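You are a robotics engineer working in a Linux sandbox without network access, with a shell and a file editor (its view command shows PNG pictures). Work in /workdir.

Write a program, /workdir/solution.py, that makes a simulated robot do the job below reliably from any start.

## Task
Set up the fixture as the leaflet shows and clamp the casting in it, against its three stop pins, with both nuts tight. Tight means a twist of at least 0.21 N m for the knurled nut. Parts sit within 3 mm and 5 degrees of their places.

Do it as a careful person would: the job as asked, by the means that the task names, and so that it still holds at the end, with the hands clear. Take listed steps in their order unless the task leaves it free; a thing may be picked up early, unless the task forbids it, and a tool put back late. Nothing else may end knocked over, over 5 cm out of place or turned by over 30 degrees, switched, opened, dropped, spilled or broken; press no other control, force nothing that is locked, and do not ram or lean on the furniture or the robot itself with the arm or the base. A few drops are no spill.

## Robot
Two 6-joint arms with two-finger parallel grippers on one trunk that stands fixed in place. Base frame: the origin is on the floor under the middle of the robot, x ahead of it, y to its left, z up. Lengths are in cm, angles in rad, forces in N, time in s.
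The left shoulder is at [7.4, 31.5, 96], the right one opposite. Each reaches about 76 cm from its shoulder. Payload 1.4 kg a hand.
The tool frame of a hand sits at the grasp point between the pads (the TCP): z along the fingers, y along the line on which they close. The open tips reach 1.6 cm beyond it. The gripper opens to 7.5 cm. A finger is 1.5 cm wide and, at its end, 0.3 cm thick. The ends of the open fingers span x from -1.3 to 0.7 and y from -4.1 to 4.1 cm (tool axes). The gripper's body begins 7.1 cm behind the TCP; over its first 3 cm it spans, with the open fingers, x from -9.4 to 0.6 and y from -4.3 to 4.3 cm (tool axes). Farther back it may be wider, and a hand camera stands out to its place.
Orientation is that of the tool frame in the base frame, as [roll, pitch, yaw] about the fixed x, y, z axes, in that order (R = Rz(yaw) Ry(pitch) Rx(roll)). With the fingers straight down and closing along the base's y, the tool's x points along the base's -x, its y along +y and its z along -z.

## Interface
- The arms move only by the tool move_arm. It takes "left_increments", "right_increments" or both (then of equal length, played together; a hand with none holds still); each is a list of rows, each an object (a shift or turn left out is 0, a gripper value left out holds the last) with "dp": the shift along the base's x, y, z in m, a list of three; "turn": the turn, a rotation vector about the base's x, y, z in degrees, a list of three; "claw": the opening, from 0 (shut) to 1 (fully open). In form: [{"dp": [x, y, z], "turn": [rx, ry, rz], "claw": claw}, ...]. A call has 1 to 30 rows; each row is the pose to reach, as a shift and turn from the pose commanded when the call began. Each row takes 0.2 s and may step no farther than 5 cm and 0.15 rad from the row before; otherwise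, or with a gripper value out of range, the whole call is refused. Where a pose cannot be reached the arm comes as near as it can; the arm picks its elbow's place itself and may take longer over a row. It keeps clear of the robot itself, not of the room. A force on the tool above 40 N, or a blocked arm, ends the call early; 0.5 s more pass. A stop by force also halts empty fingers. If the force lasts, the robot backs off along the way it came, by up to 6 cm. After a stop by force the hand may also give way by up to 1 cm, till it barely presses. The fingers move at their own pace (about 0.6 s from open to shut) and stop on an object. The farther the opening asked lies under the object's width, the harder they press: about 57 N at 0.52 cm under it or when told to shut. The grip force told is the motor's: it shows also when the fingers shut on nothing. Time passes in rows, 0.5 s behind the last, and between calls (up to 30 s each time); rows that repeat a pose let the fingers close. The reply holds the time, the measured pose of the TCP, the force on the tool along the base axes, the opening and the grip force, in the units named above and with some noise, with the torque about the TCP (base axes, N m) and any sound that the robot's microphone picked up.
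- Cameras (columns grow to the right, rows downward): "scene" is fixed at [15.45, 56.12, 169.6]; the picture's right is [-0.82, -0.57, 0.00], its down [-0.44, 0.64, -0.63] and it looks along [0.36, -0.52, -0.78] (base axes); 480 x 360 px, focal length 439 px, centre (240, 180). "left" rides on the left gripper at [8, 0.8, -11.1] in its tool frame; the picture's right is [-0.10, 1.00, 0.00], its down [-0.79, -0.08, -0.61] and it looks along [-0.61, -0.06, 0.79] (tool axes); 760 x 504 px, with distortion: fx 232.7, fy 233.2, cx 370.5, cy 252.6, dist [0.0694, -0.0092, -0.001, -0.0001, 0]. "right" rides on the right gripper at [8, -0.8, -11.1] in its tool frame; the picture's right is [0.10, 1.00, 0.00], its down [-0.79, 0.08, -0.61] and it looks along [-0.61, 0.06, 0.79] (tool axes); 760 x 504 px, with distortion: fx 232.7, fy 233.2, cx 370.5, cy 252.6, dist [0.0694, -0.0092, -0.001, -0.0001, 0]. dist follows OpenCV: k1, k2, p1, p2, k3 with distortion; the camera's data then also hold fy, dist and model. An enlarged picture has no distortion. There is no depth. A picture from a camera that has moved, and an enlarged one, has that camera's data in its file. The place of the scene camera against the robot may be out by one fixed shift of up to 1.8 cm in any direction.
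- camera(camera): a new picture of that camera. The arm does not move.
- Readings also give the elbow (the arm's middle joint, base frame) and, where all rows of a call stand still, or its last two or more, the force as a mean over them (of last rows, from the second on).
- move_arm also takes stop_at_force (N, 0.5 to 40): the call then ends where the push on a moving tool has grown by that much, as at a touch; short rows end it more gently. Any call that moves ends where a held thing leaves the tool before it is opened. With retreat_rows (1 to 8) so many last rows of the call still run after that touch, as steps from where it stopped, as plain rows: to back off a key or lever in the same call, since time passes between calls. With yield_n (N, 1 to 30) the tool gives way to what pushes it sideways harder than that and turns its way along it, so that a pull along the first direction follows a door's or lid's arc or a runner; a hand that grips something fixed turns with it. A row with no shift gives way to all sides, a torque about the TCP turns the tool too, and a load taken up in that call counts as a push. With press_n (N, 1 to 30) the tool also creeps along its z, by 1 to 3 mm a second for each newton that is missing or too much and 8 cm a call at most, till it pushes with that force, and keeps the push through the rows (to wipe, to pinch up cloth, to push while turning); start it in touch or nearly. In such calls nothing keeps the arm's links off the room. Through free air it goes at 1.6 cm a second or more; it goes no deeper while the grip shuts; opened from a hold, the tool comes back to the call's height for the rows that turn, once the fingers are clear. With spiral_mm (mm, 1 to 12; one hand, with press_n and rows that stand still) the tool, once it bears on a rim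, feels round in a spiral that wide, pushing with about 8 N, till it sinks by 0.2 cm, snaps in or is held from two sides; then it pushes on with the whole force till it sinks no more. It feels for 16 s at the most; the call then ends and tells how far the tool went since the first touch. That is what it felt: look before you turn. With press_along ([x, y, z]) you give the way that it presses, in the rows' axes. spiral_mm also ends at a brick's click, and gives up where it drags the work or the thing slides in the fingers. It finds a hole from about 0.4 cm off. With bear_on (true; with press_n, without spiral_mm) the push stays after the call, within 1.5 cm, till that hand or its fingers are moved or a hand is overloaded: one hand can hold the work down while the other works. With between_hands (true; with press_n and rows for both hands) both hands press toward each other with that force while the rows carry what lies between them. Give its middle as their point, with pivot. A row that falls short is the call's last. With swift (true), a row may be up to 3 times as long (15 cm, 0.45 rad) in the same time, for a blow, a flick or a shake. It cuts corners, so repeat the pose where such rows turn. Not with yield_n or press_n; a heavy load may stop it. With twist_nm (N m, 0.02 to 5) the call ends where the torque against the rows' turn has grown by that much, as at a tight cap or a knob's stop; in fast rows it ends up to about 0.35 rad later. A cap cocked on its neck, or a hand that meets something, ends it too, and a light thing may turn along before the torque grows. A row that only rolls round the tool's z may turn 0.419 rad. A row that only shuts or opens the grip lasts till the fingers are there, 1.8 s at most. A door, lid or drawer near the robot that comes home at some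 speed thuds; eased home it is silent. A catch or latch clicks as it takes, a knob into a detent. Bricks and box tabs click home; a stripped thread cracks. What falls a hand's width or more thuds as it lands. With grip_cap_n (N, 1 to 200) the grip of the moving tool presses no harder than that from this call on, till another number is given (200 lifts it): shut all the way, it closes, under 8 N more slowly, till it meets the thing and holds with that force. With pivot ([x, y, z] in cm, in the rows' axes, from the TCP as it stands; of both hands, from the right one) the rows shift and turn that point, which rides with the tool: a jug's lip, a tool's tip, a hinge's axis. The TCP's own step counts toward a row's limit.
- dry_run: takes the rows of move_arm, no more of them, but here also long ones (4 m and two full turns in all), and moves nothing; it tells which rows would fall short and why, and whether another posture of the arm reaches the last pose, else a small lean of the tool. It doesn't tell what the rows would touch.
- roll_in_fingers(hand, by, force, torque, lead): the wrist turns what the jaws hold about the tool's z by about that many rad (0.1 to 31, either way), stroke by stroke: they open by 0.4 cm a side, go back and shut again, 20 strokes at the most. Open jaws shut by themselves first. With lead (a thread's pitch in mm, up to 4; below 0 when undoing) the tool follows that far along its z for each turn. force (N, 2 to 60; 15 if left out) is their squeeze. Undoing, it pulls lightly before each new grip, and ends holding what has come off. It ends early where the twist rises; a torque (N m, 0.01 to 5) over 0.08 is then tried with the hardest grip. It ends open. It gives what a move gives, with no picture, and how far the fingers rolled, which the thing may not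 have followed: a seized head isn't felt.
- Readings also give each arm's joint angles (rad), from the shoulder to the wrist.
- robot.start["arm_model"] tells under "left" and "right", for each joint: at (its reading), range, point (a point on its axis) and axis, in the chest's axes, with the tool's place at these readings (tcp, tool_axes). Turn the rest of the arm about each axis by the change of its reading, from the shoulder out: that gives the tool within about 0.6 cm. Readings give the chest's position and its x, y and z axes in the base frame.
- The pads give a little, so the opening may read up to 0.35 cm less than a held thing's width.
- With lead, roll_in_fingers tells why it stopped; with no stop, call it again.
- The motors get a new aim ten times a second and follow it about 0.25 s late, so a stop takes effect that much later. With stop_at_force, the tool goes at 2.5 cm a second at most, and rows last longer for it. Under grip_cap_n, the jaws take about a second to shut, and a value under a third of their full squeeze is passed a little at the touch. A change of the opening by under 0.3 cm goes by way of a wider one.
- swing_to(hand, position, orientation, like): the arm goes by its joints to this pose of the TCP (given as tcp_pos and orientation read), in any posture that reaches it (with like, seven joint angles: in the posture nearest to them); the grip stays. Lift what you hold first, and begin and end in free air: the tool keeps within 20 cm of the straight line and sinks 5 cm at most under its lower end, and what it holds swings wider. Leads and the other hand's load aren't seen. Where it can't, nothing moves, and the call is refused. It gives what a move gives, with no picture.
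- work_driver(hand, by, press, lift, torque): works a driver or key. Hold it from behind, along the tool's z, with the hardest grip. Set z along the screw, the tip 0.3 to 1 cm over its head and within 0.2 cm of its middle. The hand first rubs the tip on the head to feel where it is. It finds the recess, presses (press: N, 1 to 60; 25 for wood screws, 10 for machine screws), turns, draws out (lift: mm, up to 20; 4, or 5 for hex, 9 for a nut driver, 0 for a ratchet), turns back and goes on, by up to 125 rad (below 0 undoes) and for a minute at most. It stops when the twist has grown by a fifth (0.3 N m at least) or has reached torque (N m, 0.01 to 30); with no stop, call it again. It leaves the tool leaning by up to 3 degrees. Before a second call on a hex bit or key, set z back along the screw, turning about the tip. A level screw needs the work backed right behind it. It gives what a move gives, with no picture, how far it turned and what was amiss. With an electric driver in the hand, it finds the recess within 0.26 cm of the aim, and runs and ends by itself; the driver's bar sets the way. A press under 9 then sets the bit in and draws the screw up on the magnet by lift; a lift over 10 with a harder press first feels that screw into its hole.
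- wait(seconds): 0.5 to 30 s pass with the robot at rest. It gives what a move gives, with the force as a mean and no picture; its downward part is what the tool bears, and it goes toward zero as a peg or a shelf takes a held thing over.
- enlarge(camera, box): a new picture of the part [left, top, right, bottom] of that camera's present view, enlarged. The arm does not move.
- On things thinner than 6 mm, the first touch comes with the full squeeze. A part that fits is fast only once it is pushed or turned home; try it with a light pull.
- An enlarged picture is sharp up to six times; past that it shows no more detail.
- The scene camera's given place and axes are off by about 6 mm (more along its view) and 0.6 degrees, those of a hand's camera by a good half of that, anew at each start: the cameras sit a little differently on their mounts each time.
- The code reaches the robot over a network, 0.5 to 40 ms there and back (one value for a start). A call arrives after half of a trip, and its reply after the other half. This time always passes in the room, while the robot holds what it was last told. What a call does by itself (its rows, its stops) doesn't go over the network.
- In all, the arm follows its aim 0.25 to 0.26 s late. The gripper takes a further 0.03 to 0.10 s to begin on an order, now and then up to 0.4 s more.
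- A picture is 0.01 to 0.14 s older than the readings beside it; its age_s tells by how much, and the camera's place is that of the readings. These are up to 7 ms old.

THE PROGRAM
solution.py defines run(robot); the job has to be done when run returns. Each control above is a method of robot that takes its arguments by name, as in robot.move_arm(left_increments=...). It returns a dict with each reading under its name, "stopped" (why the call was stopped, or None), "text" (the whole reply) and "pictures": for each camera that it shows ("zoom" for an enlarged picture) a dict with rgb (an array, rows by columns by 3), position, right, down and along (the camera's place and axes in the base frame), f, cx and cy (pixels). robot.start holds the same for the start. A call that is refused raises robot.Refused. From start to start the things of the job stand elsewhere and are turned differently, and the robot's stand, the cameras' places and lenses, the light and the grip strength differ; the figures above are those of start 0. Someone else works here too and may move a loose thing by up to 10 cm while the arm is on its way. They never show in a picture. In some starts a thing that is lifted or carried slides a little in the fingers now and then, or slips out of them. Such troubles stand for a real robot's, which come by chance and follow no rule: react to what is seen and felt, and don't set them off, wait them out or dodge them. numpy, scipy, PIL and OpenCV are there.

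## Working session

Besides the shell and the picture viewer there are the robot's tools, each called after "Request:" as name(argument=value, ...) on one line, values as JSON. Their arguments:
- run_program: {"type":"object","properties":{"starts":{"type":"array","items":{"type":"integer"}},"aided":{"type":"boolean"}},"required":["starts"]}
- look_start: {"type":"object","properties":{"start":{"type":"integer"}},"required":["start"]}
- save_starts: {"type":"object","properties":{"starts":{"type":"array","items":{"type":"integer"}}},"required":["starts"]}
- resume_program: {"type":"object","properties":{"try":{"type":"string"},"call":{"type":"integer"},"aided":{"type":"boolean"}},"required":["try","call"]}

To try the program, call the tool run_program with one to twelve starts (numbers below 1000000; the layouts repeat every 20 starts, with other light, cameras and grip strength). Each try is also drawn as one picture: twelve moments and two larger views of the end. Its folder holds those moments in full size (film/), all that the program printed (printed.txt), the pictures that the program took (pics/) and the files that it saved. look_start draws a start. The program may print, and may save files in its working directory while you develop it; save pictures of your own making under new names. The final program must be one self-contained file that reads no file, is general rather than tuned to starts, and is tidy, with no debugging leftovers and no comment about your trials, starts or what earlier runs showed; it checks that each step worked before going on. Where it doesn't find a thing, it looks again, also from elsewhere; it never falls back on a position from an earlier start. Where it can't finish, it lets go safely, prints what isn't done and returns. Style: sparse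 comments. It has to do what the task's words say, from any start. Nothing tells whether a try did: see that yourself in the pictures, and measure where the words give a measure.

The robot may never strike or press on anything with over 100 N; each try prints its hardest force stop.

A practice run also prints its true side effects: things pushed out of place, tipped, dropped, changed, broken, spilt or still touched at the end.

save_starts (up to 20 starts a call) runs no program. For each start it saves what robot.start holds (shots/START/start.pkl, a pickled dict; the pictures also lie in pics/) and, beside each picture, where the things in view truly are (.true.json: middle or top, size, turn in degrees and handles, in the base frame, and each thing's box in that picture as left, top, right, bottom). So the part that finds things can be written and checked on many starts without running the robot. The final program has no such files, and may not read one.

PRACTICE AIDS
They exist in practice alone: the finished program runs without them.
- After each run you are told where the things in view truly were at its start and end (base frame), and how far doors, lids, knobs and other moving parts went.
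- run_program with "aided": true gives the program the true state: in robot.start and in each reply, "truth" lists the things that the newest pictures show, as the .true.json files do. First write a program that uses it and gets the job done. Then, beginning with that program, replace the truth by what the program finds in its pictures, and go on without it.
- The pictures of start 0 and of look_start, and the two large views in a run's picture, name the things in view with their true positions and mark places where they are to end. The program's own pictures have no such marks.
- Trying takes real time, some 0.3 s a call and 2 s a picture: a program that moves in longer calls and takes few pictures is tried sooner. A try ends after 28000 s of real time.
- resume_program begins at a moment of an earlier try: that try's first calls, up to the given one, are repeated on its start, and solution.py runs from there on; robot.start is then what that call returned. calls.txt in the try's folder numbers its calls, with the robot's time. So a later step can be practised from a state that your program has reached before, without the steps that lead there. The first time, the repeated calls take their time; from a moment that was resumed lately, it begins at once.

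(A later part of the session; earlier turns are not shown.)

```bash
cd /workdir; cat src/d_parts.py src/e_arm.py
```

```text
# ---------------------------------------------------------------- the fixture and its parts

BENCH = -2.0
HOLES = {'rest pad': [(3.9, 3.5), (0.0, -6.0), (-3.9, 3.5)],
         'stop pin': [(5.785, -5.5), (5.785, 7.2), (-2.0, -9.28)],
         'heel post': [(9.8, 3.5), (-9.8, 3.5)]}
PAINT = {'rest pad': (230, 190, 60), 'stop pin': (235, 235, 235), 'heel post': (200, 50, 50)}
RING = (0.935, 1.26)
LABEL = rectangle(-10.8, -9.2, -8.0, -1.0)
STUDS = [(7.0, 3.5), (-7.0, 3.5)]
STUD_TOP = 6.35
STUD_RIM = 6.2
SPIGOT = 1.4
TRAY_RIM = 2.25
PLATE = Body([Prism(rectangle(-11.93, 11.93, -12.44, 12.44), BENCH, 0, marks=[
    LABEL[::-1], *(circle(x, y, radius)[::way] for holes in HOLES.values() for x, y in holes
                   for radius, way in zip(RING, (1, -1)))])], Pose())
STUD = [Lathe([(0, 0), (0.39, 0), (0.39, STUD_TOP - 0.15), (0.245, STUD_TOP), (0, STUD_TOP)])]
BOLT = [Lathe([(0, 0), (0.66, 0), (0.66, 0.86), (0, 0.86)])]
BOLTS = list(itertools.product((-10.47, 10.47), (-10.97, 10.97)))


def rectified(view, middle, steps):
    return sample(view.rgb, view.project(middle + np.stack(np.meshgrid(steps, steps, [0]), -1)[:, :, 0]))


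def spot_rings(view, plate):
    """The painted rings found near where the plate's pose puts them, and their pixels."""
    radii = np.hypot(*np.meshgrid(*[np.arange(-9, 10) / 6] * 2))
    pattern = np.exp(-((radii - np.mean(RING)) / 0.25) ** 2).astype(np.float32)
    rings, pixels = [], []
    for ring in np.c_[np.vstack(list(HOLES.values())), np.zeros(8)]:
        flat = rectified(view, plate(ring), np.arange(-20, 21) / 6).max(2).astype(np.float32)
        _, score, _, peak = cv2.minMaxLoc(cv2.matchTemplate(flat, pattern, cv2.TM_CCOEFF_NORMED))
        if score > 0.55:
            rings.append(ring)
            pixels.append(view.project(plate(ring) + vec(peak[0] - 11, peak[1] - 11, 0) / 6))
    return np.array(rings), np.array(pixels)


def spot_plate(view, middle, half, yaws):
    """The plate's likeliest pose near a point, from the picture rectified to the plate's height."""
    def detail(image):
        image = image.astype(np.float32)
        return cv2.GaussianBlur(image, (0, 0), 1.3) - cv2.GaussianBlur(image, (0, 0), 4)

    steps = np.arange(-half - 18, half + 18, 1 / 3)
    flat = detail(rectified(view, middle, steps))
    paint = [(PLATE.solids[0].outline, (50, 50, 50)), (LABEL, (220, 220, 220))]
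    for name, holes in HOLES.items():
        paint += [(circle(x, y, r), c) for x, y in holes for r, c in ((RING[1], PAINT[name]), (RING[0], (50, 50, 50)))]
    best = []
    for yaw in yaws:
        drawing = np.full((432, 432, 3), 120, np.uint8)
        for polygon, colour in paint:
            cv2.fillPoly(drawing, [np.int32((polygon @ yawed(yaw)[:2, :2].T + 18) * 12 + 2)], colour)
        pattern = detail(cv2.resize(drawing, (108, 108), interpolation=cv2.INTER_AREA))
        _, score, _, (i, j) = cv2.minMaxLoc(cv2.matchTemplate(flat, pattern, cv2.TM_CCOEFF_NORMED))
        best.append((score, yaw, i, j))
    score, yaw, i, j = max(best)
    return score, Pose(middle + vec(steps[i] + 18, steps[j] + 18, 0), yawed(yaw))


class Kind:
    """A kind of part. Its origin lies in the face that it rests on, under the place it is held by.

    The fingertips take it at the grip's height; the belly is the middle of what they hold.
    It is supplied at one of the rests' heights and one of the turns. It rights itself from
    the steady lean, and once dropped it may lie tipped by any of the tumbles' angles.
    """

    def __init__(self, name, count, solids, tint, spots, width, grip, belly, rests, steady, tumbles,
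                 turns=(0,), weight=0.0, balance=(0, 0, 0)):
        self.name, self.count, self.solids, self.tint, self.spots = name, count, solids, tint, spots
        self.width, self.grip, self.belly = width, grip, belly
        self.rests, self.steady, self.tumbles, self.turns = rests, steady, tumbles, turns
        self.weight, self.balance = weight, vec(*balance)
        self.round = len(turns) == 1
        self.skin = Body(solids, Pose()).wires()
        self.low, self.high = self.skin[:, 2].min(), self.skin[:, 2].max()
        self.size = np.ptp(self.skin, axis=0).max()
        self.frame = 0.6 * self.size + (5 if tint == 'black' else 0)

    def lying(self, spot, axes):
        """The pose in which it rests on a level face, with these axes and its middle over a spot."""
        points = self.skin @ axes.T
        return Pose(spot - vec(*(points.min(0) + points.max(0))[:2] / 2, points[:, 2].min()), axes)

    def ways_to_lie(self, spot, tips):
        yaws = np.linspace(0, 360, int(min(8 * self.size, 60)), endpoint=False)
        return [self.lying(spot, yawed(yaw) @ rot(X * np.radians(tip)))
                for tip in tips for yaw in (yaws[:1] if self.round and tip % 180 == 0 else yaws)]

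    def straightening(self, axes, lengthwise):
        """The turn that shutting fingers give it, for its axes in the tool's frame."""
        axis = axes[:, 2]
        line = axis if lengthwise else np.cross(axis, np.cross(Y, axis)) if self.round else axes[:, 1]
        return turn_onto(line * np.copysign(1, line[1]), Y)

    def shows_in(self, view, pose):
        """Whether the picture has this kind's colour where the pose puts it."""
        colour = view.colour(pose(self.spots))
        if colour is None:
            return False
        red, green, blue = colour + 8.0
        tints = {'red': np.log(red / green) / 0.64, 'blue': np.log(blue / red) / 0.44,
                 'yellow': np.log(min(red, green) / blue) / 0.37}
        if self.tint in tints:
            return tints[self.tint] > 0.5
        return max(tints.values()) < 1 and (self.tint == 'grey' or colour.mean() < 0.6 * view.bright)


def peg(*profile):
    return [Lathe([(0, -SPIGOT), (0.36, -SPIGOT), (0.485, 0.15 - SPIGOT), (0.485, 0), *profile])]


def ring_of(radius, height):
    return np.c_[circle(0, 0, radius, 12), np.full(12, height)]


def slot(x):
    return rounded([(x - 0.7, 4.7, 0.69), (x + 0.7, 4.7, 0.69), (x + 0.7, 10.32, 0.3), (x - 0.7, 10.32, 0.3)])


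BOSS = vec(0, -4.92, 0)
PAD = Kind('rest pad', 3, peg((0.9, 0), (0.9, 1.38), (0, 1.38)), 'yellow', ring_of(0.4, 0.8),
           width=1.8, grip=0.45, belly=0.7, rests=[0.0], steady=0, tumbles=(0, 90, 180))
PIN = Kind('stop pin', 3, peg((0.7, 0), (0.7, 3.54), (0.37, 4.0), (0, 4.0)), 'grey', ring_of(0.4, 2.0),
           width=1.4, grip=1.9, belly=1.8, rests=[0.0], steady=0, tumbles=(0, 90))
POST = Kind('heel post', 2, peg((0.9, 0), (0.9, 2.97), (0.3, 2.97), (0.3, 3.46), (0.18, 3.6), (0, 3.6)),
            'red', ring_of(0.4, 1.5), width=1.8, grip=1.3, belly=1.5, rests=[0.0], steady=0, tumbles=(0, 90))
WASHER = Kind('washer', 2, [Lathe([(0.495, 0), (1.085, 0), (1.145, 0.06), (1.145, 0.54), (1.085, 0.6), (0.495, 0.6),
                                   (0.435, 0.54), (0.435, 0.06)])], 'grey', ring_of(0.8, 0.6),
              width=2.3, grip=0.05, belly=0.3, rests=[-0.2, BENCH + 0.8], steady=45, tumbles=(0, 35))
NUT = Kind('knurled nut', 2, [Lathe([(0.44, 0), (0.87, 0), (0.87, 0.6), (1.475, 0.6), (1.475, 1.78), (0.47, 1.78)])],
           'black', ring_of(0.9, 1.8), width=3.0, grip=0.65, belly=1.2, rests=[BENCH], steady=15, tumbles=(0, 45, 90, 180))
STRAP = Kind('strap', 2, [Prism([(3.85, -1.1), (3.85, 1.1), (-2.25, 1.1), (-3.85, 0.6), (-3.85, -0.6), (-2.25, -1.1)],
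                                0, 1.2, [circle(0, 0, 0.5), circle(2.85, 0, 0.42)])], 'blue', ring_of(0.8, 1.2),
             width=2.2, grip=0.35, belly=0.6, rests=[-0.4], steady=45, tumbles=(0, 90), turns=range(-24, 25, 8))
CASTING = Kind('casting', 1, [
    Prism(rounded([(-5, -8.5, 1.4), (5, -8.5, 1.4), (5, 8.5, 1.3), (1.77, 8.5, 0.7), (0.72, 6.6, 0),
                   (-5, 6.01, 0.4)]) - BOSS[:2], 0, 1.58, [slot(2.01), slot(-2.01)]),
    Lathe([(0.9, 1.58), (2.25, 1.58), (1.96, 4.6), (0.95, 4.6)])], 'grey', ring_of(3.0, 1.6),
    width=4.3, grip=2.4, belly=3.1, rests=[BENCH], steady=0, tumbles=(0,), turns=range(-20, 21, 5),
    weight=6.7, balance=(0.15, 3.6, 1.1))
SUPPLY = {'left': [PAD, PIN, POST, WASHER, NUT], 'right': [CASTING, STRAP]}


class Thing(Body):
    def __init__(self, kind, pose):
        super().__init__(kind.solids, pose)
        self.kind = kind

    @property
    def middle(self):
        return self.corners().mean(0)

    @property
    def heights(self):
        return self.pose(self.kind.skin)[:, 2]

    @property
    def cover(self):
        """What hides an upright part's spigot, if it has one."""
        return [box_under(self.pose.p[2] - 0.2)] if self.pose.lean < 10 else []

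    def overlaps(self, other, view):
        """Whether two finds fill the same space or the same spot of a picture."""
        return (min(a.distance(b.pose(b.kind.spots)).min() for a, b in ((self, other), (other, self))) < 0.15
                or norm(view.project(self.middle) - view.project(other.middle)) < 0.6 * view.scale(self.middle))


# ---------------------------------------------------------------- the hand

OPENING = 7.5
PINCH = vec(0.2, 0, 1.6)
DOWN = np.diag([-1.0, 1.0, -1.0])
FINGER = [(1.6, -0.55, 0.5, 0.28), (-1.18, -3.1, 0.55, 0.75), (-3.8, -5.9, 0.55, 1.83), (-6.5, -9.4, 0.6, 3.0)]
FINGER_EDGES = [((0.452, 0, 1.603), (-0.8, -0.039, 1.327), 8), ((-0.8, -0.039, 1.327), (-3.44, 0.087, -1.67), 22),
                ((0.452, 0, 1.603), (0.52, 0.265, 1.618), 4), ((0.52, 0.265, 1.618), (0.538, 0.744, -1.176), 18),
                ((0.538, 0.744, -1.176), (0.554, 1.827, -3.82), 22)]


@functools.lru_cache
def hand_solids(opening):
    fingers = [Hull(np.array([(x, side * (opening / 2 + y), z) for z, back, front, thick in FINGER[k:k + 2]
                              for x in (back, front) for y in (0, thick)]))
               for side in (1, -1) for k in range(3)]
    return fingers + [box((-9.4, -4.5, -18), (0.6, 4.5, -6.5))]


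def finger_edges(opening):
    return joined((mirror * (np.linspace(a, b, count + 6)[3:-3] + Y * opening / 2),
                   np.tile(mirror * unit(np.subtract(b, a)), (count, 1)))
                  for mirror in (vec(1, 1, 1), vec(1, -1, 1)) for a, b, count in FINGER_EDGES)


def attitude(heading, tilt):
    """The tool's axes with the fingers pointing down and, by the tilt, toward the heading."""
    return yawed(heading) @ rot(-Y * np.radians(tilt)) @ DOWN


def pinching(point, heading, tilt):
    return Pose(point, attitude(heading, tilt)) * Pose(-PINCH)
# ---------------------------------------------------------------- the arms

JOINTS = [0, 1, 3, 4, 5, 6]
STIFFNESS = vec(80, 80, 80, 20, 10, 10) * 100
FRICTION = np.radians([0.28, 0.8, 0.45, 0.42, 0.38, 0.32])
SCATTER = np.radians([0.08, 0.16, 0.35, 0.26, 0.11, 0.07])
BACKLASH = np.radians([0.155, 0, 0, 0, 0, 0])
ELBOW_BENT = 0.72  # a straighter arm sways in a way that the readings do not show


class Chain:
    """An arm's six joints, from the robot's own model."""

    def __init__(self, model, chest):
        self.home = np.array(model['at'])[JOINTS]
        self.low, self.high = np.array(model['range'])[JOINTS].T + vec(0.07, -0.07)[:, None]
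        self.low[2] = ELBOW_BENT
        self.points = chest(np.array(model['point'])[JOINTS])
        self.axes = unit(np.array(model['axis'])[JOINTS]) @ chest.R.T
        self.tool = chest * Pose(model['tcp'], frame(*model['tool_axes']))

    def forward(self, angles):
        """The tool's pose and its Jacobian."""
        link, axes, points = Pose(), np.zeros((6, 3)), np.zeros((6, 3))
        for k, turn in enumerate(self.axes * (angles - self.home)[:, None]):
            axes[k], points[k] = link.R @ self.axes[k], link(self.points[k])
            matrix = rot(turn)
            link = link * Pose(self.points[k] - matrix @ self.points[k], matrix)
        pose = link * self.tool
        return pose, np.vstack([np.cross(axes, pose.p - points).T, axes.T])

    def solve(self, goal, angles):
        """The joint angles nearest to a pose, and what they miss it by. The place counts most."""
        weights = vec(1, 1, 1, 6, 6, 6)
        for _ in range(40):
            pose, jacobian = self.forward(angles)
            miss, jacobian = pose.to(goal) * weights, jacobian * weights[:, None]
            free = np.ones(6)
            for _ in range(2):
                used = jacobian * free
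                step = np.linalg.solve(used.T @ used + 0.3 * np.eye(6), used.T @ miss)
                free *= ~((angles <= self.low) & (step < 0) | (angles >= self.high) & (step > 0))
                if free.all():
                    break
            if np.abs(step).max() < 2e-5:
                break
            angles = np.clip(angles + step / max(1, np.abs(step).max() / 0.3), self.low, self.high)
        return angles, norm(miss)


class Friction:
    """How far each joint's aim has to lead it before it moves: a middle and a half width."""

    def __init__(self):
        self.state = np.c_[np.zeros(6), FRICTION]
        self.spread = np.diag([0.3, 0.3]) ** 2 * FRICTION[:, None, None] ** 2

    def lead(self, way):
        return self.state[:, 0] + way * self.state[:, 1]

    def learn(self, way, lead, travel):
        drift = np.diag([0.03 ** 2 + 0.15 ** 2 * travel, 0.02 ** 2 + 0.08 ** 2 * travel])
        self.spread += drift * FRICTION[:, None, None] ** 2
        for k in np.flatnonzero(way):
            row = vec(1, way[k])
            gain = self.spread[k] @ row / (row @ self.spread[k] @ row + (1.2 * SCATTER[k]) ** 2)
            self.state[k] += gain * np.clip(lead[k] - row @ self.state[k], -3 * SCATTER[k], 3 * SCATTER[k])
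            self.spread[k] -= np.outer(gain, row @ self.spread[k])
        self.state[:, 1] = np.clip(self.state[:, 1], 0.5 * FRICTION, 2.5 * FRICTION)


class Arm:
    """Moves an arm in the plate's frame. Pictures of the plate correct what the motors read."""

    def __init__(self, robot, side, base):
        start = robot.start
        self.robot, self.side, self.base = robot, side, base
        self.sign = 1 if side == 'left' else -1
        self.chain = Chain(start['arm_model'][side], Pose(start['chest position'], frame(*start['chest axes'])))
        self.reading = start
        self.motors = self.read_motors()
        self.aim, self.lag, self.adrift = self.motors.copy(), np.zeros(6), True
        self.friction = Friction()
        self.opening = OPENING
        self.lens = start['pictures'][side]
        self.mount = self.read_pose().inverse() * camera_pose(self.lens)
        self.casing = [box(vec(7.6, 0.8 * self.sign - 1.4, -13.6), vec(10.5, 0.8 * self.sign + 1.4, -10.7)),
                       box(vec(0, 0.8 * self.sign - 0.7, -16), vec(9.5, 0.8 * self.sign + 0.7, -12))]
        # Errors: six joint offsets, six sags, then the shift and turn of the base.
        self.errors = np.zeros(12)
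        self.spread = np.diag(np.r_[np.radians([0.5, 0.7, 0.7, 2, 2, 2, 0.01, 0.8, 0.8, 1.5, 1.5, 1.5]),
                                    1.5, 1.5, 1.5, np.radians([0.3, 0.3, 2])] ** 2)
        self.held, self.in_hand, self.clasp, self.load = None, None, 0.0, 0.0
        self.other = None

    def read(self, name):
        return np.array(self.reading[f'{self.side}_{name}'], float)

    @property
    def width(self):
        return float(self.read('gripper_width'))

    def read_pose(self):
        return Pose(self.read('tcp_pos'), Rotation.from_euler('xyz', self.read('orientation')).as_matrix())

    def read_motors(self):
        """The joint angles, refined by the tool's place, which is told with more digits."""
        angles = self.read('joint angles')[JOINTS]
        pose, jacobian = self.chain.forward(angles)
        slopes = jacobian[:3]
        return angles + slopes.T @ np.linalg.solve(slopes @ slopes.T + 400 * np.eye(3), self.read('tcp_pos') - pose.p)

    def error_terms(self, angles):
        return np.c_[np.eye(6), np.diag(self.chain.forward(angles)[1][2] / vec(50, 50, 50, 20, 20, 20))]

    @property
    def angles(self):
        return self.motors + self.lag + self.error_terms(self.motors) @ self.errors

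    @property
    def pose(self):
        return self.base * self.chain.forward(self.angles)[0]

    def jacobian(self, point, angles=None):
        """How the joints shift and turn a point of the tool's frame."""
        pose, jacobian = self.chain.forward(self.angles if angles is None else angles)
        shift, turn = self.base.R @ jacobian[:3], self.base.R @ jacobian[3:]
        return np.vstack([shift + np.cross(turn.T, self.base.R @ pose.R @ point).T, turn])

    def hand(self, pose=None, opening=None):
        opening = self.width if opening is None else opening
        return Body(hand_solids(round(opening, 1)) + self.casing, pose or self.pose)

    def solve(self, goal, start=None):
        return self.chain.solve(self.base.inverse() * goal, self.angles if start is None else start)

    def facing(self, point):
        """The heading from the shoulder to a point."""
        return bearing(point - self.base(self.chain.points[0]))

    # -- pictures

    def look(self, point=None, half_width=None):
        """A picture, enlarged round a point if one is given."""
        camera = self.pose * self.mount
        if point is None:
            return View(self.robot.camera(camera=self.side)['pictures'][self.side], camera)
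        whole = View(self.lens, camera)
        half = np.clip(half_width * whole.scale(point), whole.size[0] / 12, 300) * whole.size / whole.size[0]
        middle = np.clip(whole.project(point), half, whole.size - half)
        picture = self.robot.enlarge(camera=self.side, box=[round(v) for v in (*middle - half, *middle + half)])
        return View(picture['pictures']['zoom'], camera)

    def doubt(self, camera):
        """How the errors move the camera, and the spread of its pose."""
        lever = np.cross(np.eye(3), camera.p - self.base.p).T
        slopes = np.c_[self.jacobian(self.mount.p) @ self.error_terms(self.motors),
                       np.block([[np.eye(3), lever], [np.zeros((3, 3)), np.eye(3)]])]
        return slopes, slopes @ self.spread @ slopes.T + np.diag([0.005] * 3 + [0.0003] * 3) ** 2

    def correct(self, camera, change, remaining):
        """Takes in a measured change to the camera's pose, with the spread that remains."""
        slopes, spread = self.doubt(camera)
        gain = self.spread @ slopes.T @ np.linalg.inv(spread)
        self.spread -= gain @ (spread - remaining) @ gain.T
        update = gain @ change
        self.errors += update[:12]
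        self.base = self.base.moved(update[12:15], update[15:])

    def unsettle(self, degrees):
        self.spread[:6, :6] += np.diag(np.radians(degrees * vec(0.4, 0.4, 0.4, 1, 1, 1)) ** 2)

    # -- motion

    def call(self, control, **arguments):
        """Works a control. Both arms take the readings, as an arm at rest creeps."""
        reading = getattr(self.robot, control)(**arguments)
        self.take_reading(reading)
        self.other.take_reading(reading)

    def take_reading(self, reading):
        self.reading = reading
        moved = self.read_motors() - self.motors
        self.motors = self.motors + moved
        self.lag = np.clip(self.lag - moved, -BACKLASH, BACKLASH)
        self.unsettle(0.03 + 0.6 * np.sqrt(norm(moved)) * min(1, 10 * norm(moved)))

    def anchor(self):
        """Commands the present pose outright, so that later increments start from a known pose."""
        aim = self.motors + self.friction.lead(0) + self.bearing_lead(self.angles, None)
        pose = self.chain.forward(aim)[0]
        try:
            self.call('swing_to', hand=self.side, position=list(pose.p), like=list(np.insert(aim, 2, 0)),
                      orientation=list(Rotation.from_matrix(pose.R).as_euler('xyz')))
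            self.aim, self.adrift = aim, False
        except self.robot.Refused:
            pass

    def send(self, aims, opening=None, **options):
        """Plays a list of joint aims. Tells whether it got through them without a stop."""
        aims = self.spaced(aims)
        if opening is not None:
            self.opening, aims = opening, [self.aim] + aims
        for first in range(0, len(aims), 30):
            start, batch = self.chain.forward(self.aim)[0], aims[first:first + 30]
            changes = [start.to(self.chain.forward(aim)[0]) for aim in batch]
            rows = [{'dp': list(change[:3] / 100), 'turn': list(np.degrees(change[3:])),
                     'claw': float(np.clip(self.opening / OPENING, 0, 1))} for change in changes]
            self.call('move_arm', **{f'{self.side}_increments': rows}, **options)
            self.aim = batch[-1]
            if self.reading['stopped']:
                self.aim, self.adrift = self.motors + self.friction.lead(0), True
            if self.held and self.width < self.clasp - 0.6:
                self.clasp = self.width
                raise Lost(f'the {self.held.kind.name} has slipped in the fingers')
            if self.reading['stopped']:
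                return False
        return True

    def bearing_lead(self, angles, push):
        """The lead that carries the load and makes a push: a point of the tool's frame and its wrench."""
        torque = np.zeros(6)
        if self.load:
            torque += self.jacobian(self.in_hand(self.held.kind.balance), angles)[2] * self.load
        if push:
            torque += self.jacobian(push[0], angles).T @ np.pad(push[1], (0, 6 - len(push[1])))
        return torque / STIFFNESS

    def drive(self, path, touching=False, push=None, opening=None, **options):
        """Leads the joints along a path of angles, with friction and backlash taken up ahead."""
        before, start, lag, way, aims = self.angles, self.motors, self.lag, np.zeros(6), []
        offset = self.error_terms(self.motors) @ self.errors
        for angles in path:
            way = np.clip(way + (angles - before) / (0.6 * SCATTER), -1, 1)
            lag = np.where(np.abs(way) == 1, -way * BACKLASH, lag)
            offset = self.error_terms(angles - offset) @ self.errors
            before, bearing_lead = angles, self.bearing_lead(angles, push)
            aims.append(angles - offset - lag + self.friction.lead(way) + bearing_lead)
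        if not self.send(aims + aims[-1:], opening, **options):
            return False
        if not touching and not push:
            slid = (np.abs(way) == 1) & ((np.abs(self.motors - start) > 0.5 * SCATTER) | (np.abs(path[-1] - self.angles) > SCATTER))
            self.friction.learn(way * slid, self.aim - self.motors - bearing_lead, norm(self.motors - start))
        return True

    def relax(self, opening=None):
        """Takes all push off the tool where it stands."""
        self.drive([self.angles], touching=True, opening=opening)

    def wiggle(self, push, degrees):
        """Rocks the wrist round in a small circle while pushing."""
        middle = self.motors + self.friction.lead(vec(0, 1, 0, 0, 0, 0)) + self.bearing_lead(self.angles, push)
        size = self.friction.state[:, 1] + np.radians(degrees) * vec(0, 0, 0, 1, 1.6, 0)
        self.send([middle + size * vec(0, 0, 0, np.cos(angle), np.sin(angle), 0)
                   for angle in np.arange(7) * np.pi / 3] + [middle])

    def spaced(self, aims):
        result = [self.aim]
        for aim in aims:
            change = self.chain.forward(result[-1])[0].to(self.chain.forward(aim)[0])
            result += list(np.linspace(result[-1], aim, 2 + int(max(norm(change[:3]) / 4, norm(change[3:]) / 0.145)))[1:])
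        return result[1:]

    def line(self, goal, step=1.5, start=None):
        """Joint angles along a straight line."""
        path = [self.angles if start is None else start]
        first = self.base * self.chain.forward(path[0])[0]
        change = first.to(goal)
        count = 1 + int(max(norm(change[:3]) / step, norm(change[3:]) / 0.1))
        for share in np.arange(1, count + 1) / count:
            path.append(self.solve(first.moved(share * change[:3], share * change[3:]), path[-1])[0])
        return path[1:]

    def go(self, goal, step=1.5, **options):
        return self.drive(self.line(goal, step), **options)

    def easy_posture(self, point):
        """Joint angles at a point with the wrist far from its limits, to start a solution from."""
        return self.solve(pinching(point, self.facing(point), 35))[0]

    def route(self, goal, height):
        """Joint angles that lead up to a height, across and down to a goal."""
        here, above = self.pose, goal.moved(Z * max(height - goal.p[2], 0))
        path = self.line(here.moved(Z * max(height - here.p[2], 0)), 2.5)
        over = self.solve(above, self.easy_posture(above.p))[0]
        for angles in np.linspace(path[-1], over, 2 + int(max(np.abs(over - path[-1]) * vec(16, 16, 12, 10, 10, 10))))[1:]:
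            pose = self.base * self.chain.forward(angles)[0]
            dip = height - 1 - pose.p[2]
            path.append(self.solve(pose.moved(dip * Z), angles)[0] if dip > 0 else angles)
        return path + self.line(goal, 2.0, over)

    def travel(self, goal, height, opening=None):
        for _ in range(3):
            if self.adrift:
                if self.pose.p[2] < height:
                    self.go(self.pose.moved((height - self.pose.p[2]) * Z), touching=True)
                self.anchor()
            if self.drive(self.route(goal, height), opening=opening):
                return
        raise Trouble(f'the {self.side} arm is blocked')

    def follow(self, poses, **options):
        path = [self.angles]
        for pose in poses:
            path.append(self.solve(pose, path[-1])[0])
        return self.drive(path[1:], **options)

    def miss(self, goal, point):
        here = self.pose
        return np.r_[goal(point) - here(point), here.to(goal)[3:]]

    def nudge(self, goal, point, tolerance):
        """One fine step toward a pose, by the joints that make it most surely.

        The tolerance holds for the shift of a point of the tool's frame and for the turn.
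        """
        miss, jacobian = self.miss(goal, point) / tolerance, self.jacobian(point) / tolerance[:, None]
        leverage = np.linalg.norm(jacobian, axis=0)
        options = []
        for free in itertools.product((0, 1), repeat=6):
            used = jacobian * free
            step = np.linalg.solve(used.T @ used + np.diag((0.1 * leverage) ** 2), used.T @ miss)
            doubt = np.hypot(0.6 * SCATTER + 0.3 * BACKLASH, 0.1 * step) * free
            options.append((norm(used @ step - miss) ** 2 + norm(leverage * doubt) ** 2, free, step))
        _, free, step = min(options)
        return any(free) and self.drive([self.angles + step])

    def settle(self, goal, point, tolerance):
        for slack in np.geomspace(1, 2, 14):
            miss = self.miss(goal, point) / tolerance / slack
            if norm(miss[:2]) < 1.2 and np.abs(miss[2:]).max() < 1.5 or not self.nudge(goal, point, tolerance):
                break

    def grip(self, opening, **options):
        self.send([self.aim], opening, **options)
        return self.width
```

```bash
cd /workdir; cat src/f_sight.py src/g_hands.py
```

```text
# ---------------------------------------------------------------- what is where

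WORKPLACE = vec(48, 0, 76)
VIEWPOINTS = [(42, 27, 96), (44, 14, 94), (40, 38, 94), (49, 22, 93), (35, 20, 96)]


def distinct(found, view, least):
    """The best finds that do not overlap."""
    things = []
    for merit, thing in sorted(found, key=lambda entry: -entry[0]):
        if merit > least and not any(thing.overlaps(other, view) for other in things):
            things.append(thing)
    return things


class Cell:
    """The two arms and all that is known about the bench."""

    def __init__(self, robot):
        self.robot = robot
        self.left, self.right = (Arm(robot, side, Pose(-WORKPLACE)) for side in ('left', 'right'))
        self.left.other, self.right.other = self.right, self.left
        self.studs = [Body(STUD, Pose((x, y, 0))) for x, y in STUDS]
        self.bolts = [Body(BOLT, Pose((x, y, 0))) for x, y in BOLTS]
        self.loose, self.placed, self.blocks = [], [], [PLATE]

    def bodies(self, *but):
        return [body for body in self.studs + self.bolts + self.placed + self.loose if not any(body is b for b in but)]

    def screens(self, arm, *but):
        """All that can hide something from a hand's camera."""
        if arm.held:
            arm.held.pose = arm.pose * arm.in_hand
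        hand = arm.hand()
        hand.solids = hand.solids[:6]
        return [hand] + self.bodies(*but) + [held for held in [arm.held] if held and held not in but]

    def calibrate(self, arm, view):
        """Finds from the fingers' outlines how the camera sits on the hand."""
        points, tangents = finger_edges(arm.width)
        shifts = np.mgrid[-1:1:0.06, -1:1:0.06, -1.8:1.81:0.15].reshape(3, -1).T
        scores = agreement(view, edge_field(view.tone, 2.5), points, tangents, -shifts @ arm.mount.R.T, arm.mount)

        def model(values, _):
            return points, tangents, arm.mount * Pose(values[:3], rot(values[3:])), None

        fit = fit_edges(view, model, [0.3, 0.3, 0.6] + [0.004] * 3, reaches(7), np.r_[shifts[scores.argmax()], 0, 0, 0])
        if fit.support > 0.6:
            arm.mount = model(fit.values, None)[2]
        view.pose = arm.pose * arm.mount
        return fit.support > 0.6

    def register(self, arm, view, search=False):
        """Corrects the arm's and the view's pose by what the view shows of the plate."""
        camera, screens = arm.pose * arm.mount, self.screens(arm)
        root = np.linalg.cholesky(arm.doubt(camera)[1])
        near = np.clip(view.on_plane(view.size / 2, 0)[0], -12, 12)
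        spacing = float(np.clip(6 / view.scale(near), 0.15, 0.4))

        def model(values, frozen):
            pose = camera.moved(*np.split(root @ values, 2))
            if not frozen:
                points, tangents = PLATE.edges(pose.p, spacing, screens, 0.15)
                curves = [(points[points[:, 2] == 0], tangents[points[:, 2] == 0])]
                for post in self.studs + [thing for thing in self.placed if thing.kind in (PIN, POST)]:
                    points, tangents = post.edges(pose.p, spacing, [s for s in screens if s is not post], 0.1)
                    curves.append((post.pose(points[points[:, 2] > 0.1]), tangents[points[:, 2] > 0.1]))
                frozen = joined(curves)
            return *frozen, pose, frozen

        start = np.zeros(6)
        blur = norm(np.c_[np.eye(3), np.cross(np.eye(3), near - camera.p).T] @ root)
        if search or blur > 0.35:
            view.pose = camera
            rings, pixels = spot_rings(view, spot_plate(view, vec(0, 0, 0), 6, range(-9, 10, 3))[1] if search else Pose())
            if len(rings) > 2:
                start, blur = least_squares(
                    lambda v: np.r_[(view.project(rings, camera.moved(*np.split(root @ v, 2))) - pixels).ravel()
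                                    / (0.1 * view.scale(near)), 0.3 * v], start, loss='soft_l1').x, 0.12
        fit = fit_edges(view, model, np.ones(6), reaches((0.15 + 2 * blur) * view.scale(near)), start, painted=True)
        good = fit.support > 0.55 and fit.count > 40
        if good:
            arm.correct(camera, root @ fit.values, root @ fit.spread @ root.T)
        view.pose = arm.pose * arm.mount
        return good

    def locate(self, arm, view):
        """Registers a view, allowing for more error if need be."""
        for slack in (0, 0.6, 1.5):
            arm.unsettle(slack)
            if self.register(arm, view):
                return True
        return False

    def viewpoint(self, arm, number):
        return arm.base(vec(1, arm.sign, 1) * VIEWPOINTS[number])

    def take_viewpoint(self, arm, number):
        point = self.viewpoint(arm, number)
        arm.travel(pinching(point, arm.facing(point), 15), point[2] - 3, OPENING)

    def park(self, arm):
        if norm(arm.pose(PINCH) - self.viewpoint(arm, 0)) > 3:
            self.take_viewpoint(arm, 0)

    def view_plate(self, arm, search=False):
        """Looks down on the plate."""
        point = vec(0, 0, 16)
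        arm.travel(pinching(point, arm.facing(point) / 2, 25), 15)
        view = arm.look(vec(-2, 0, 0), 26)
        return view if self.register(arm, view, search) or self.register(arm, view, True) else None

    def find_plate(self, arm):
        calibrated, guess = False, arm.base
        for number in range(len(VIEWPOINTS)):
            arm.base = guess
            self.take_viewpoint(arm, number)
            calibrated = calibrated or self.calibrate(arm, arm.look(arm.pose(0.5 * Z), 6.5))
            score, plate = spot_plate(arm.look(), vec(0, 0, 0), 12, range(-180, 180, 5))
            arm.base = plate.inverse() * arm.base
            if score > 0.25 and calibrated and self.view_plate(arm, search=True):
                return
        raise Trouble(f'the {arm.side} hand does not find the plate')

    def fit_thing(self, arm, view, thing, shift, lift, lean, reach, *but):
        if thing.pose.lean > 10:
            lean = max(lean, 0.1)
        turns = thing.pose.R * vec(lean, lean, 1e-4 if thing.kind.round else 0.08)
        screens = self.screens(arm, thing, *but) + (thing.cover or [Body(b.solids, b.pose.moved(-0.3 * Z)) for b in self.blocks])
        fit = fit_body(view, thing, thing.pose(Z * thing.kind.grip), np.diag([shift, shift, lift]), turns, screens, reach)
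        if not thing.kind.shows_in(view, fit.pose):
            fit.support = 0.0
        return fit

    def candidates(self, arm, view, kind, poses, half, step, lift, apart=1.0, others=(), known=()):
        """Fits a kind at its likeliest poses in a view, but not on known bodies. Gives merits and things."""
        found, tried = [], []
        for score, pose in likely_poses(view, kind.solids, poses, half, step * max(1, kind.size / 4) ** 0.5, others):
            thing = Thing(kind, pose)
            middle = thing.middle
            beyond = middle[None] + 3 * unit(middle - view.pose.p)
            if (any(norm(middle - point) < apart and axis @ pose.R[:, 2] > 0.96 for point, axis in tried)
                    or not kind.shows_in(view, pose) or any(body.hides(beyond, view.pose.p, 0)[0] for body in known)):
                continue
            tried.append((middle, pose.R[:, 2]))
            fit = self.fit_thing(arm, view, thing, max(lift, 0.3), lift, 0.01 + 0.1 * (lift - 0.1), 0.25)
            slant = abs(np.sin(2 * np.radians(fit.pose.lean)))
            found.append((fit.support + score - 0.25 * slant ** 2, Thing(kind, fit.pose)))
            if len(tried) > 7:
                break
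        return found

    def survey(self, arm):
        """Notes the things on an arm's side of the plate that stand as they are supplied."""
        self.take_viewpoint(arm, 0)
        self.locate(arm, arm.look(vec(0, 0, 0), 20))
        middle, found = vec(-2, 30 * arm.sign, 0), []
        view = arm.look(middle - Z, 21)
        step = float(np.clip(2 / view.scale(middle), 0.08, 0.2))
        for kind in SUPPLY[arm.side]:
            for rest in kind.rests:
                poses = [Pose(middle + rest * Z, yawed(turn)) for turn in kind.turns]
                found += self.candidates(arm, view, kind, poses, 17, step, 0.1, others=[box_under(rest - 0.1)])
        things = distinct(found, view, 0.95)
        things = [thing for kind in SUPPLY[arm.side] for thing in [t for t in things if t.kind is kind][:kind.count]]
        self.loose += sorted(things, key=lambda thing: (round(thing.pose.p[0] / 4), abs(thing.pose.p[1])))
        pegs = np.array([thing.pose.p for thing in things if thing.kind.name in HOLES])
        if len(pegs):
            (x0, y0, _), (x1, y1, _) = pegs.min(0) - TRAY_RIM, pegs.max(0) + TRAY_RIM
            self.blocks.append(Body([Prism(rectangle(x0, x1, y0, y1), BENCH, 0)], Pose()))

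    def find_again(self, arm, thing, within):
        """Measures a loose thing from close by. Tells whether it is still there."""
        kind = thing.kind
        view = arm.look(thing.middle, kind.frame + within + 1.8)
        poses = [thing.pose]
        if within > 0.5:
            poses = [pose for _, pose in likely_poses(view, kind.solids, poses, within, 0.08, thing.cover)[:3]]
        fits = [self.fit_thing(arm, view, Thing(kind, pose), 0.5, 0.4, 0.025, 0.25, thing) for pose in poses]
        best = max(fits, key=lambda fit: fit.support, default=None)
        if best is None or best.support < 0.42:
            return False
        thing.pose = best.pose
        return True

    def fit_held(self, arm, view, search=False):
        """Measures how the held thing sits in the fingers. A search also finds it after a slide."""
        thing, tool = arm.held, arm.pose
        thing.pose = tool * arm.in_hand
        screens, pinch = self.screens(arm, thing), tool(PINCH)
        sag = 0.06 if thing.kind.weight else 0.015

        def fitted(pose, loose):
            return fit_body(view, Body(thing.solids, pose), pinch, tool.R * vec(0.1 * loose, 0.07, 0.1 * loose),
                            tool.R * vec(sag, 0.03 * loose, sag), screens, 0.1 + 0.08 * loose)

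        ray = unit(pinch - view.pose.p)
        best = max((fitted(thing.pose.moved(depth * ray), 1) for depth in ((0, -0.35, 0.35) if search else (0,))),
                   key=lambda fit: fit.support)
        if search and best.support < 0.85 or best.support < 0.45:
            field = edge_field(view.tone, max(0.05 * view.scale(pinch), 0.7))
            shifts = np.mgrid[-1.2:1.21:0.08, 0:1, -1.2:1.21:0.08].reshape(3, -1).T @ tool.R.T
            guesses = []
            for turn in np.radians(range(-24, 25, 6)):
                pose = thing.pose.turned_about(pinch, tool.R[:, 1] * turn)
                points, tangents = Body(thing.solids, pose).edges(view.pose.p, thing.kind.size / 25, screens[:1])
                scores = agreement(view, field, pose(points), tangents @ pose.R.T, shifts)
                guesses.append((scores.max(), pose.moved(shifts[scores.argmax()])))
            for _, pose in sorted(guesses, key=lambda guess: -guess[0])[:2]:
                fit = fitted(pose, 3)
                fit.support -= 0.08
                best = max(best, fit, key=lambda fit: fit.support)
        if best.support > 0.45:
            thing.pose, arm.in_hand = best.pose, tool.inverse() * best.pose
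        return best.support > 0.45

# ---------------------------------------------------------------- picking and placing

CARRY = 13.0
FINE = np.r_[0.055, 0.055, 0.12, np.radians([1.3, 1.3, 1.3])]
ROUGH = np.r_[0.1, 0.1, 0.07, np.radians([1.2, 1.2, 1.5])]
SEARCH = [(0, 0), (0, 0), (0, 0), (0.17, 0), (-0.17, 0), (0, 0.17), (0, -0.17), (0, 0), (0.3, 0), (-0.3, 0)]


class Stance:
    """How the hand stands at a thing: the fingers' heading and tilt, and how wide they open."""

    def __init__(self, heading, tilt, opening, merit):
        self.heading, self.tilt, self.opening, self.merit = heading, tilt, opening, merit


class Handler(Cell):
    def obstacles(self, point, *but):
        """Points on what stands round a point, and on the rims of the plate and the tray if it lies below them."""
        rims = [trace(block.solids[0].outline, 0, 0.5)[0] for block in self.blocks if point[2] < -0.3]
        wires = [body.wires() for body in self.bodies(*but) if norm(body.pose.p - point) < 24]
        return np.vstack(rims + wires + [point - 50 * Z])

    def stance(self, arm, thing, pose, headings, tilt, obstacles):
        """The stance at a thing's pose that leaves the most reach, room and sight."""
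        kind, options = thing.kind, []
        point = pose(Z * kind.grip)
        angles = arm.easy_posture(point)
        for heading in headings:
            tool = pinching(point, heading, tilt)
            low, miss = arm.solve(tool, angles)
            if miss < 0.05:
                high, miss = arm.solve(tool.moved(4 * Z), low)
                low[2] = min(low[2], high[2])
            merit = -5 * miss - 0.003 * abs(wrap(heading - arm.facing(point))) - 2 * max(0, 0.85 - low[2])
            if miss > 0.2:
                options.append(Stance(heading, tilt, kind.width + 1.2, merit - 1))
                continue
            eye = (tool.moved(1.5 * Z) * arm.mount).p
            near = pose(np.c_[circle(0, 0, 0.6, 6), np.zeros(6)])
            merit -= 0.5 * max([body.hides(near, eye, 0).mean() for body in self.bodies(thing)
                                if body.distance(pose.p) > 0.6], default=0)
            room = {spare: min(arm.hand(tool, min(kind.width + spare, OPENING)).distance(obstacles).min(), 0.8)
                    for spare in (0, 1.2, 2.0)}
            spare = 2.0 if room[2.0] > 0.6 else 1.2
            options.append(Stance(heading, tilt, min(kind.width + spare, OPENING), merit + min(room[0], room[spare])))
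        return max(options, key=lambda stance: stance.merit)

    def plan(self, arm, thing, seat, flip=0):
        """The stances at a thing and at its seat. They share their tilt."""
        ends, plans = [], []
        for pose in (thing.pose, seat):
            headings = arm.facing(pose.p) + np.arange(-45, 46, 15) if thing.kind.round else [wrap(pose.yaw + flip)]
            ends.append((pose, headings, self.obstacles(pose.p, thing)))
        for tilt in range(8, 45, 3):
            plans.append([self.stance(arm, thing, pose, headings, tilt, obstacles) for pose, headings, obstacles in ends])
            if min(stance.merit for stance in plans[-1]) > 0.68:
                break
        return max(plans, key=lambda plan: min(stance.merit for stance in plan) - 0.003 * plan[0].tilt)

    def take(self, arm, thing, tool, opening, lengthwise=False, press=0.0):
        """Takes up a loose thing with the tool at a pose, which follows the thing as it is seen better."""
        kind, first = thing.kind, thing.pose
        width, belly = kind.high - kind.low if lengthwise else kind.width, Z * kind.belly
        top = thing.heights.max() - tool(PINCH)[2]

        def grasp(lift):
            turned = tool.turned_about(first(belly), Z * first.to(thing.pose)[5])
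            return turned.moved(thing.pose(belly) - first(belly) + lift * Z)

        self.park(arm.other)
        arm.travel(grasp(top + 2.5), CARRY, opening)
        if not self.find_again(arm, thing, 1.8):
            return False
        over = grasp(top + 0.7)
        arm.drive(arm.line(over) + arm.line(grasp(0.6), 0.8, arm.solve(over)[0]))
        if not self.find_again(arm, thing, 0.4):
            return False
        arm.settle(grasp(0), PINCH, ROUGH)
        if press:
            arm.go(grasp(0), push=(PINCH, -press * Z))
        in_hand = arm.pose.inverse() * thing.pose
        if abs(arm.grip(0) - width + 0.15) > 0.5:
            arm.grip(opening)
            return False
        in_hand = in_hand.turned_about(in_hand(belly), kind.straightening(in_hand.R, lengthwise))
        centre = in_hand(Z * (kind.low + kind.high) / 2 if lengthwise else belly)
        self.loose.remove(thing)
        arm.held, arm.in_hand, arm.clasp, arm.load = thing, in_hand.moved(-Y * centre[1]), arm.width, kind.weight
        arm.go(arm.pose.moved(2.5 * Z), 0.7, touching=True)
        return True

    def pick(self, arm, thing, stance):
        return self.take(arm, thing, pinching(thing.pose(Z * thing.kind.grip), stance.heading, stance.tilt), stance.opening)

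    def carrying(self, arm, seat, stance):
        """The tool's pose that has the held thing at a seat."""
        if not arm.held.kind.round:
            return seat * arm.in_hand.inverse()
        axes = attitude(stance.heading, stance.tilt)
        axes = rot(turn_onto(axes @ arm.in_hand.R[:, 2], Z)) @ axes
        return Pose(seat.p - axes @ arm.in_hand.p, axes)

    def watch(self, arm, margin=3.5, search=False):
        """Measures the plate and the held thing in one picture."""
        thing = arm.held
        thing.pose = arm.pose * arm.in_hand
        view = arm.look(thing.middle - 0.5 * Z, thing.kind.frame + margin)
        seen = self.locate(arm, view)
        return self.fit_held(arm, view, search) and seen

    def bring(self, arm, seat, stance, lift):
        """Carries the held thing to a height over a seat, and checks how it sits in the fingers."""
        for higher in (0, 2, 4):
            arm.travel(self.carrying(arm, seat.moved((lift + higher) * Z), stance), CARRY)
            if self.watch(arm, 9, search=True):
                return
        raise Trouble(f'the {arm.held.kind.name} is not seen in the fingers')

    def line_up(self, arm, pose, stance):
        """Brings the held thing to a pose, by eye."""
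        for _ in range(4):
            seen = self.watch(arm)
            goal, tip = self.carrying(arm, pose, stance), arm.in_hand(Z * arm.held.kind.low)
            near = norm(arm.miss(goal, tip)[:3]) < 0.3
            arm.settle(goal, tip, FINE)
            if seen and near:
                return

    def lift_of(self, arm, seat):
        return (arm.pose * arm.in_hand).p[2] - seat.p[2]

    def sink(self, arm, seat, stance, entry):
        """Presses the held thing toward its seat for as long as it goes. Gives the height that is left."""
        lift = self.lift_of(arm, seat)
        for _ in range(4):
            if lift < 0.2:
                break
            push = arm.in_hand(Z * arm.held.kind.low), -1.5 * Z
            arm.go(self.carrying(arm, seat.moved((0.1 if lift < entry - 0.5 else lift - 0.15) * Z), stance), 0.6, push=push)
            if self.lift_of(arm, seat) > max(lift - 0.4, 0.2):
                arm.wiggle(push, 0.7)
            before, lift = lift, self.lift_of(arm, seat)
            if lift > before - 0.15:
                break
        return lift

    def enter(self, arm, seat, stance, entry):
        """Gets the held thing into its hole or onto its stud, which it meets at the entry's height over the seat."""
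        self.bring(arm, seat, stance, entry + 2.2)
        bias = np.zeros(3)
        for offset in SEARCH:
            aim = seat.moved(bias + yawed(stance.heading) @ vec(*offset, 0))
            arm.go(self.carrying(arm, aim.moved((entry + 0.45) * Z), stance), 0.6, touching=True)
            self.line_up(arm, aim.moved((entry + 0.3) * Z), stance)
            arm.go(self.carrying(arm, aim.moved((entry - 0.2) * Z), stance), 0.3, touching=True)
            self.sink(arm, aim, stance, entry)
            arm.relax()
            seen, lift = self.watch(arm), self.lift_of(arm, seat)
            if lift < min(entry - 0.45, 0.8):
                return
            if seen and lift > entry - 0.45:
                # It stands on the rim, so its height is known, and with that its distance from the camera.
                ray = unit((arm.pose * arm.in_hand)(Z * arm.held.kind.low) - (arm.pose * arm.mount).p)
                bias = ray / min(ray[2], -0.5) * np.clip(lift - entry + 0.05, -0.15, 0.15)
        raise Trouble(f'the {arm.held.kind.name} does not go into its place')

    def let_go(self, arm, opening):
        thing, arm.load = arm.held, 0.0
        arm.relax()
        thing.pose, arm.held = arm.pose * arm.in_hand, None
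        arm.grip(opening)
        arm.go(arm.pose.moved(max(thing.heights.max() - arm.pose(PINCH)[2] + 1, 2.5) * Z), 0.8)
        return thing

    def inspect(self, arm, thing, lifts):
        """Measures a placed thing, which may stand higher than thought. Gives its pose if it is seen."""
        seat = thing.pose
        view = arm.look(thing.middle, thing.kind.frame + 5)
        self.locate(arm, view)
        fits = [self.fit_thing(arm, view, Thing(thing.kind, seat.moved(lift * Z)), 0.1, 0.25, 0.02, 0.25, thing)
                for lift in lifts]
        best = max(fits, key=lambda fit: fit.support - 0.1 * abs(fit.pose.p[2] - seat.p[2]))
        return best.pose if best.support > 0.5 else None

    def release(self, arm, seat, stance, tolerance):
        """Lets go of the held thing and makes sure, from other sides if need be, that it is in its seat."""
        thing, seen = self.let_go(arm, stance.opening), None
        thing.pose = seat
        self.placed.append(thing)
        for turn in (0, -20, 20):
            if turn:
                point = vec(*seat.p[:2], 9)
                arm.travel(pinching(point, arm.facing(point) + turn, stance.tilt), 9)
            seen = self.inspect(arm, thing, (0, 0.5, 1.0)) or seen
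            if seen and (np.abs(seat.to(seen)) < tolerance).all():
                return
        self.placed.remove(thing)
        if seen:
            self.loose.insert(0, Thing(thing.kind, seen))
        raise Trouble(f'the {thing.kind.name} does not sit in its place')
```

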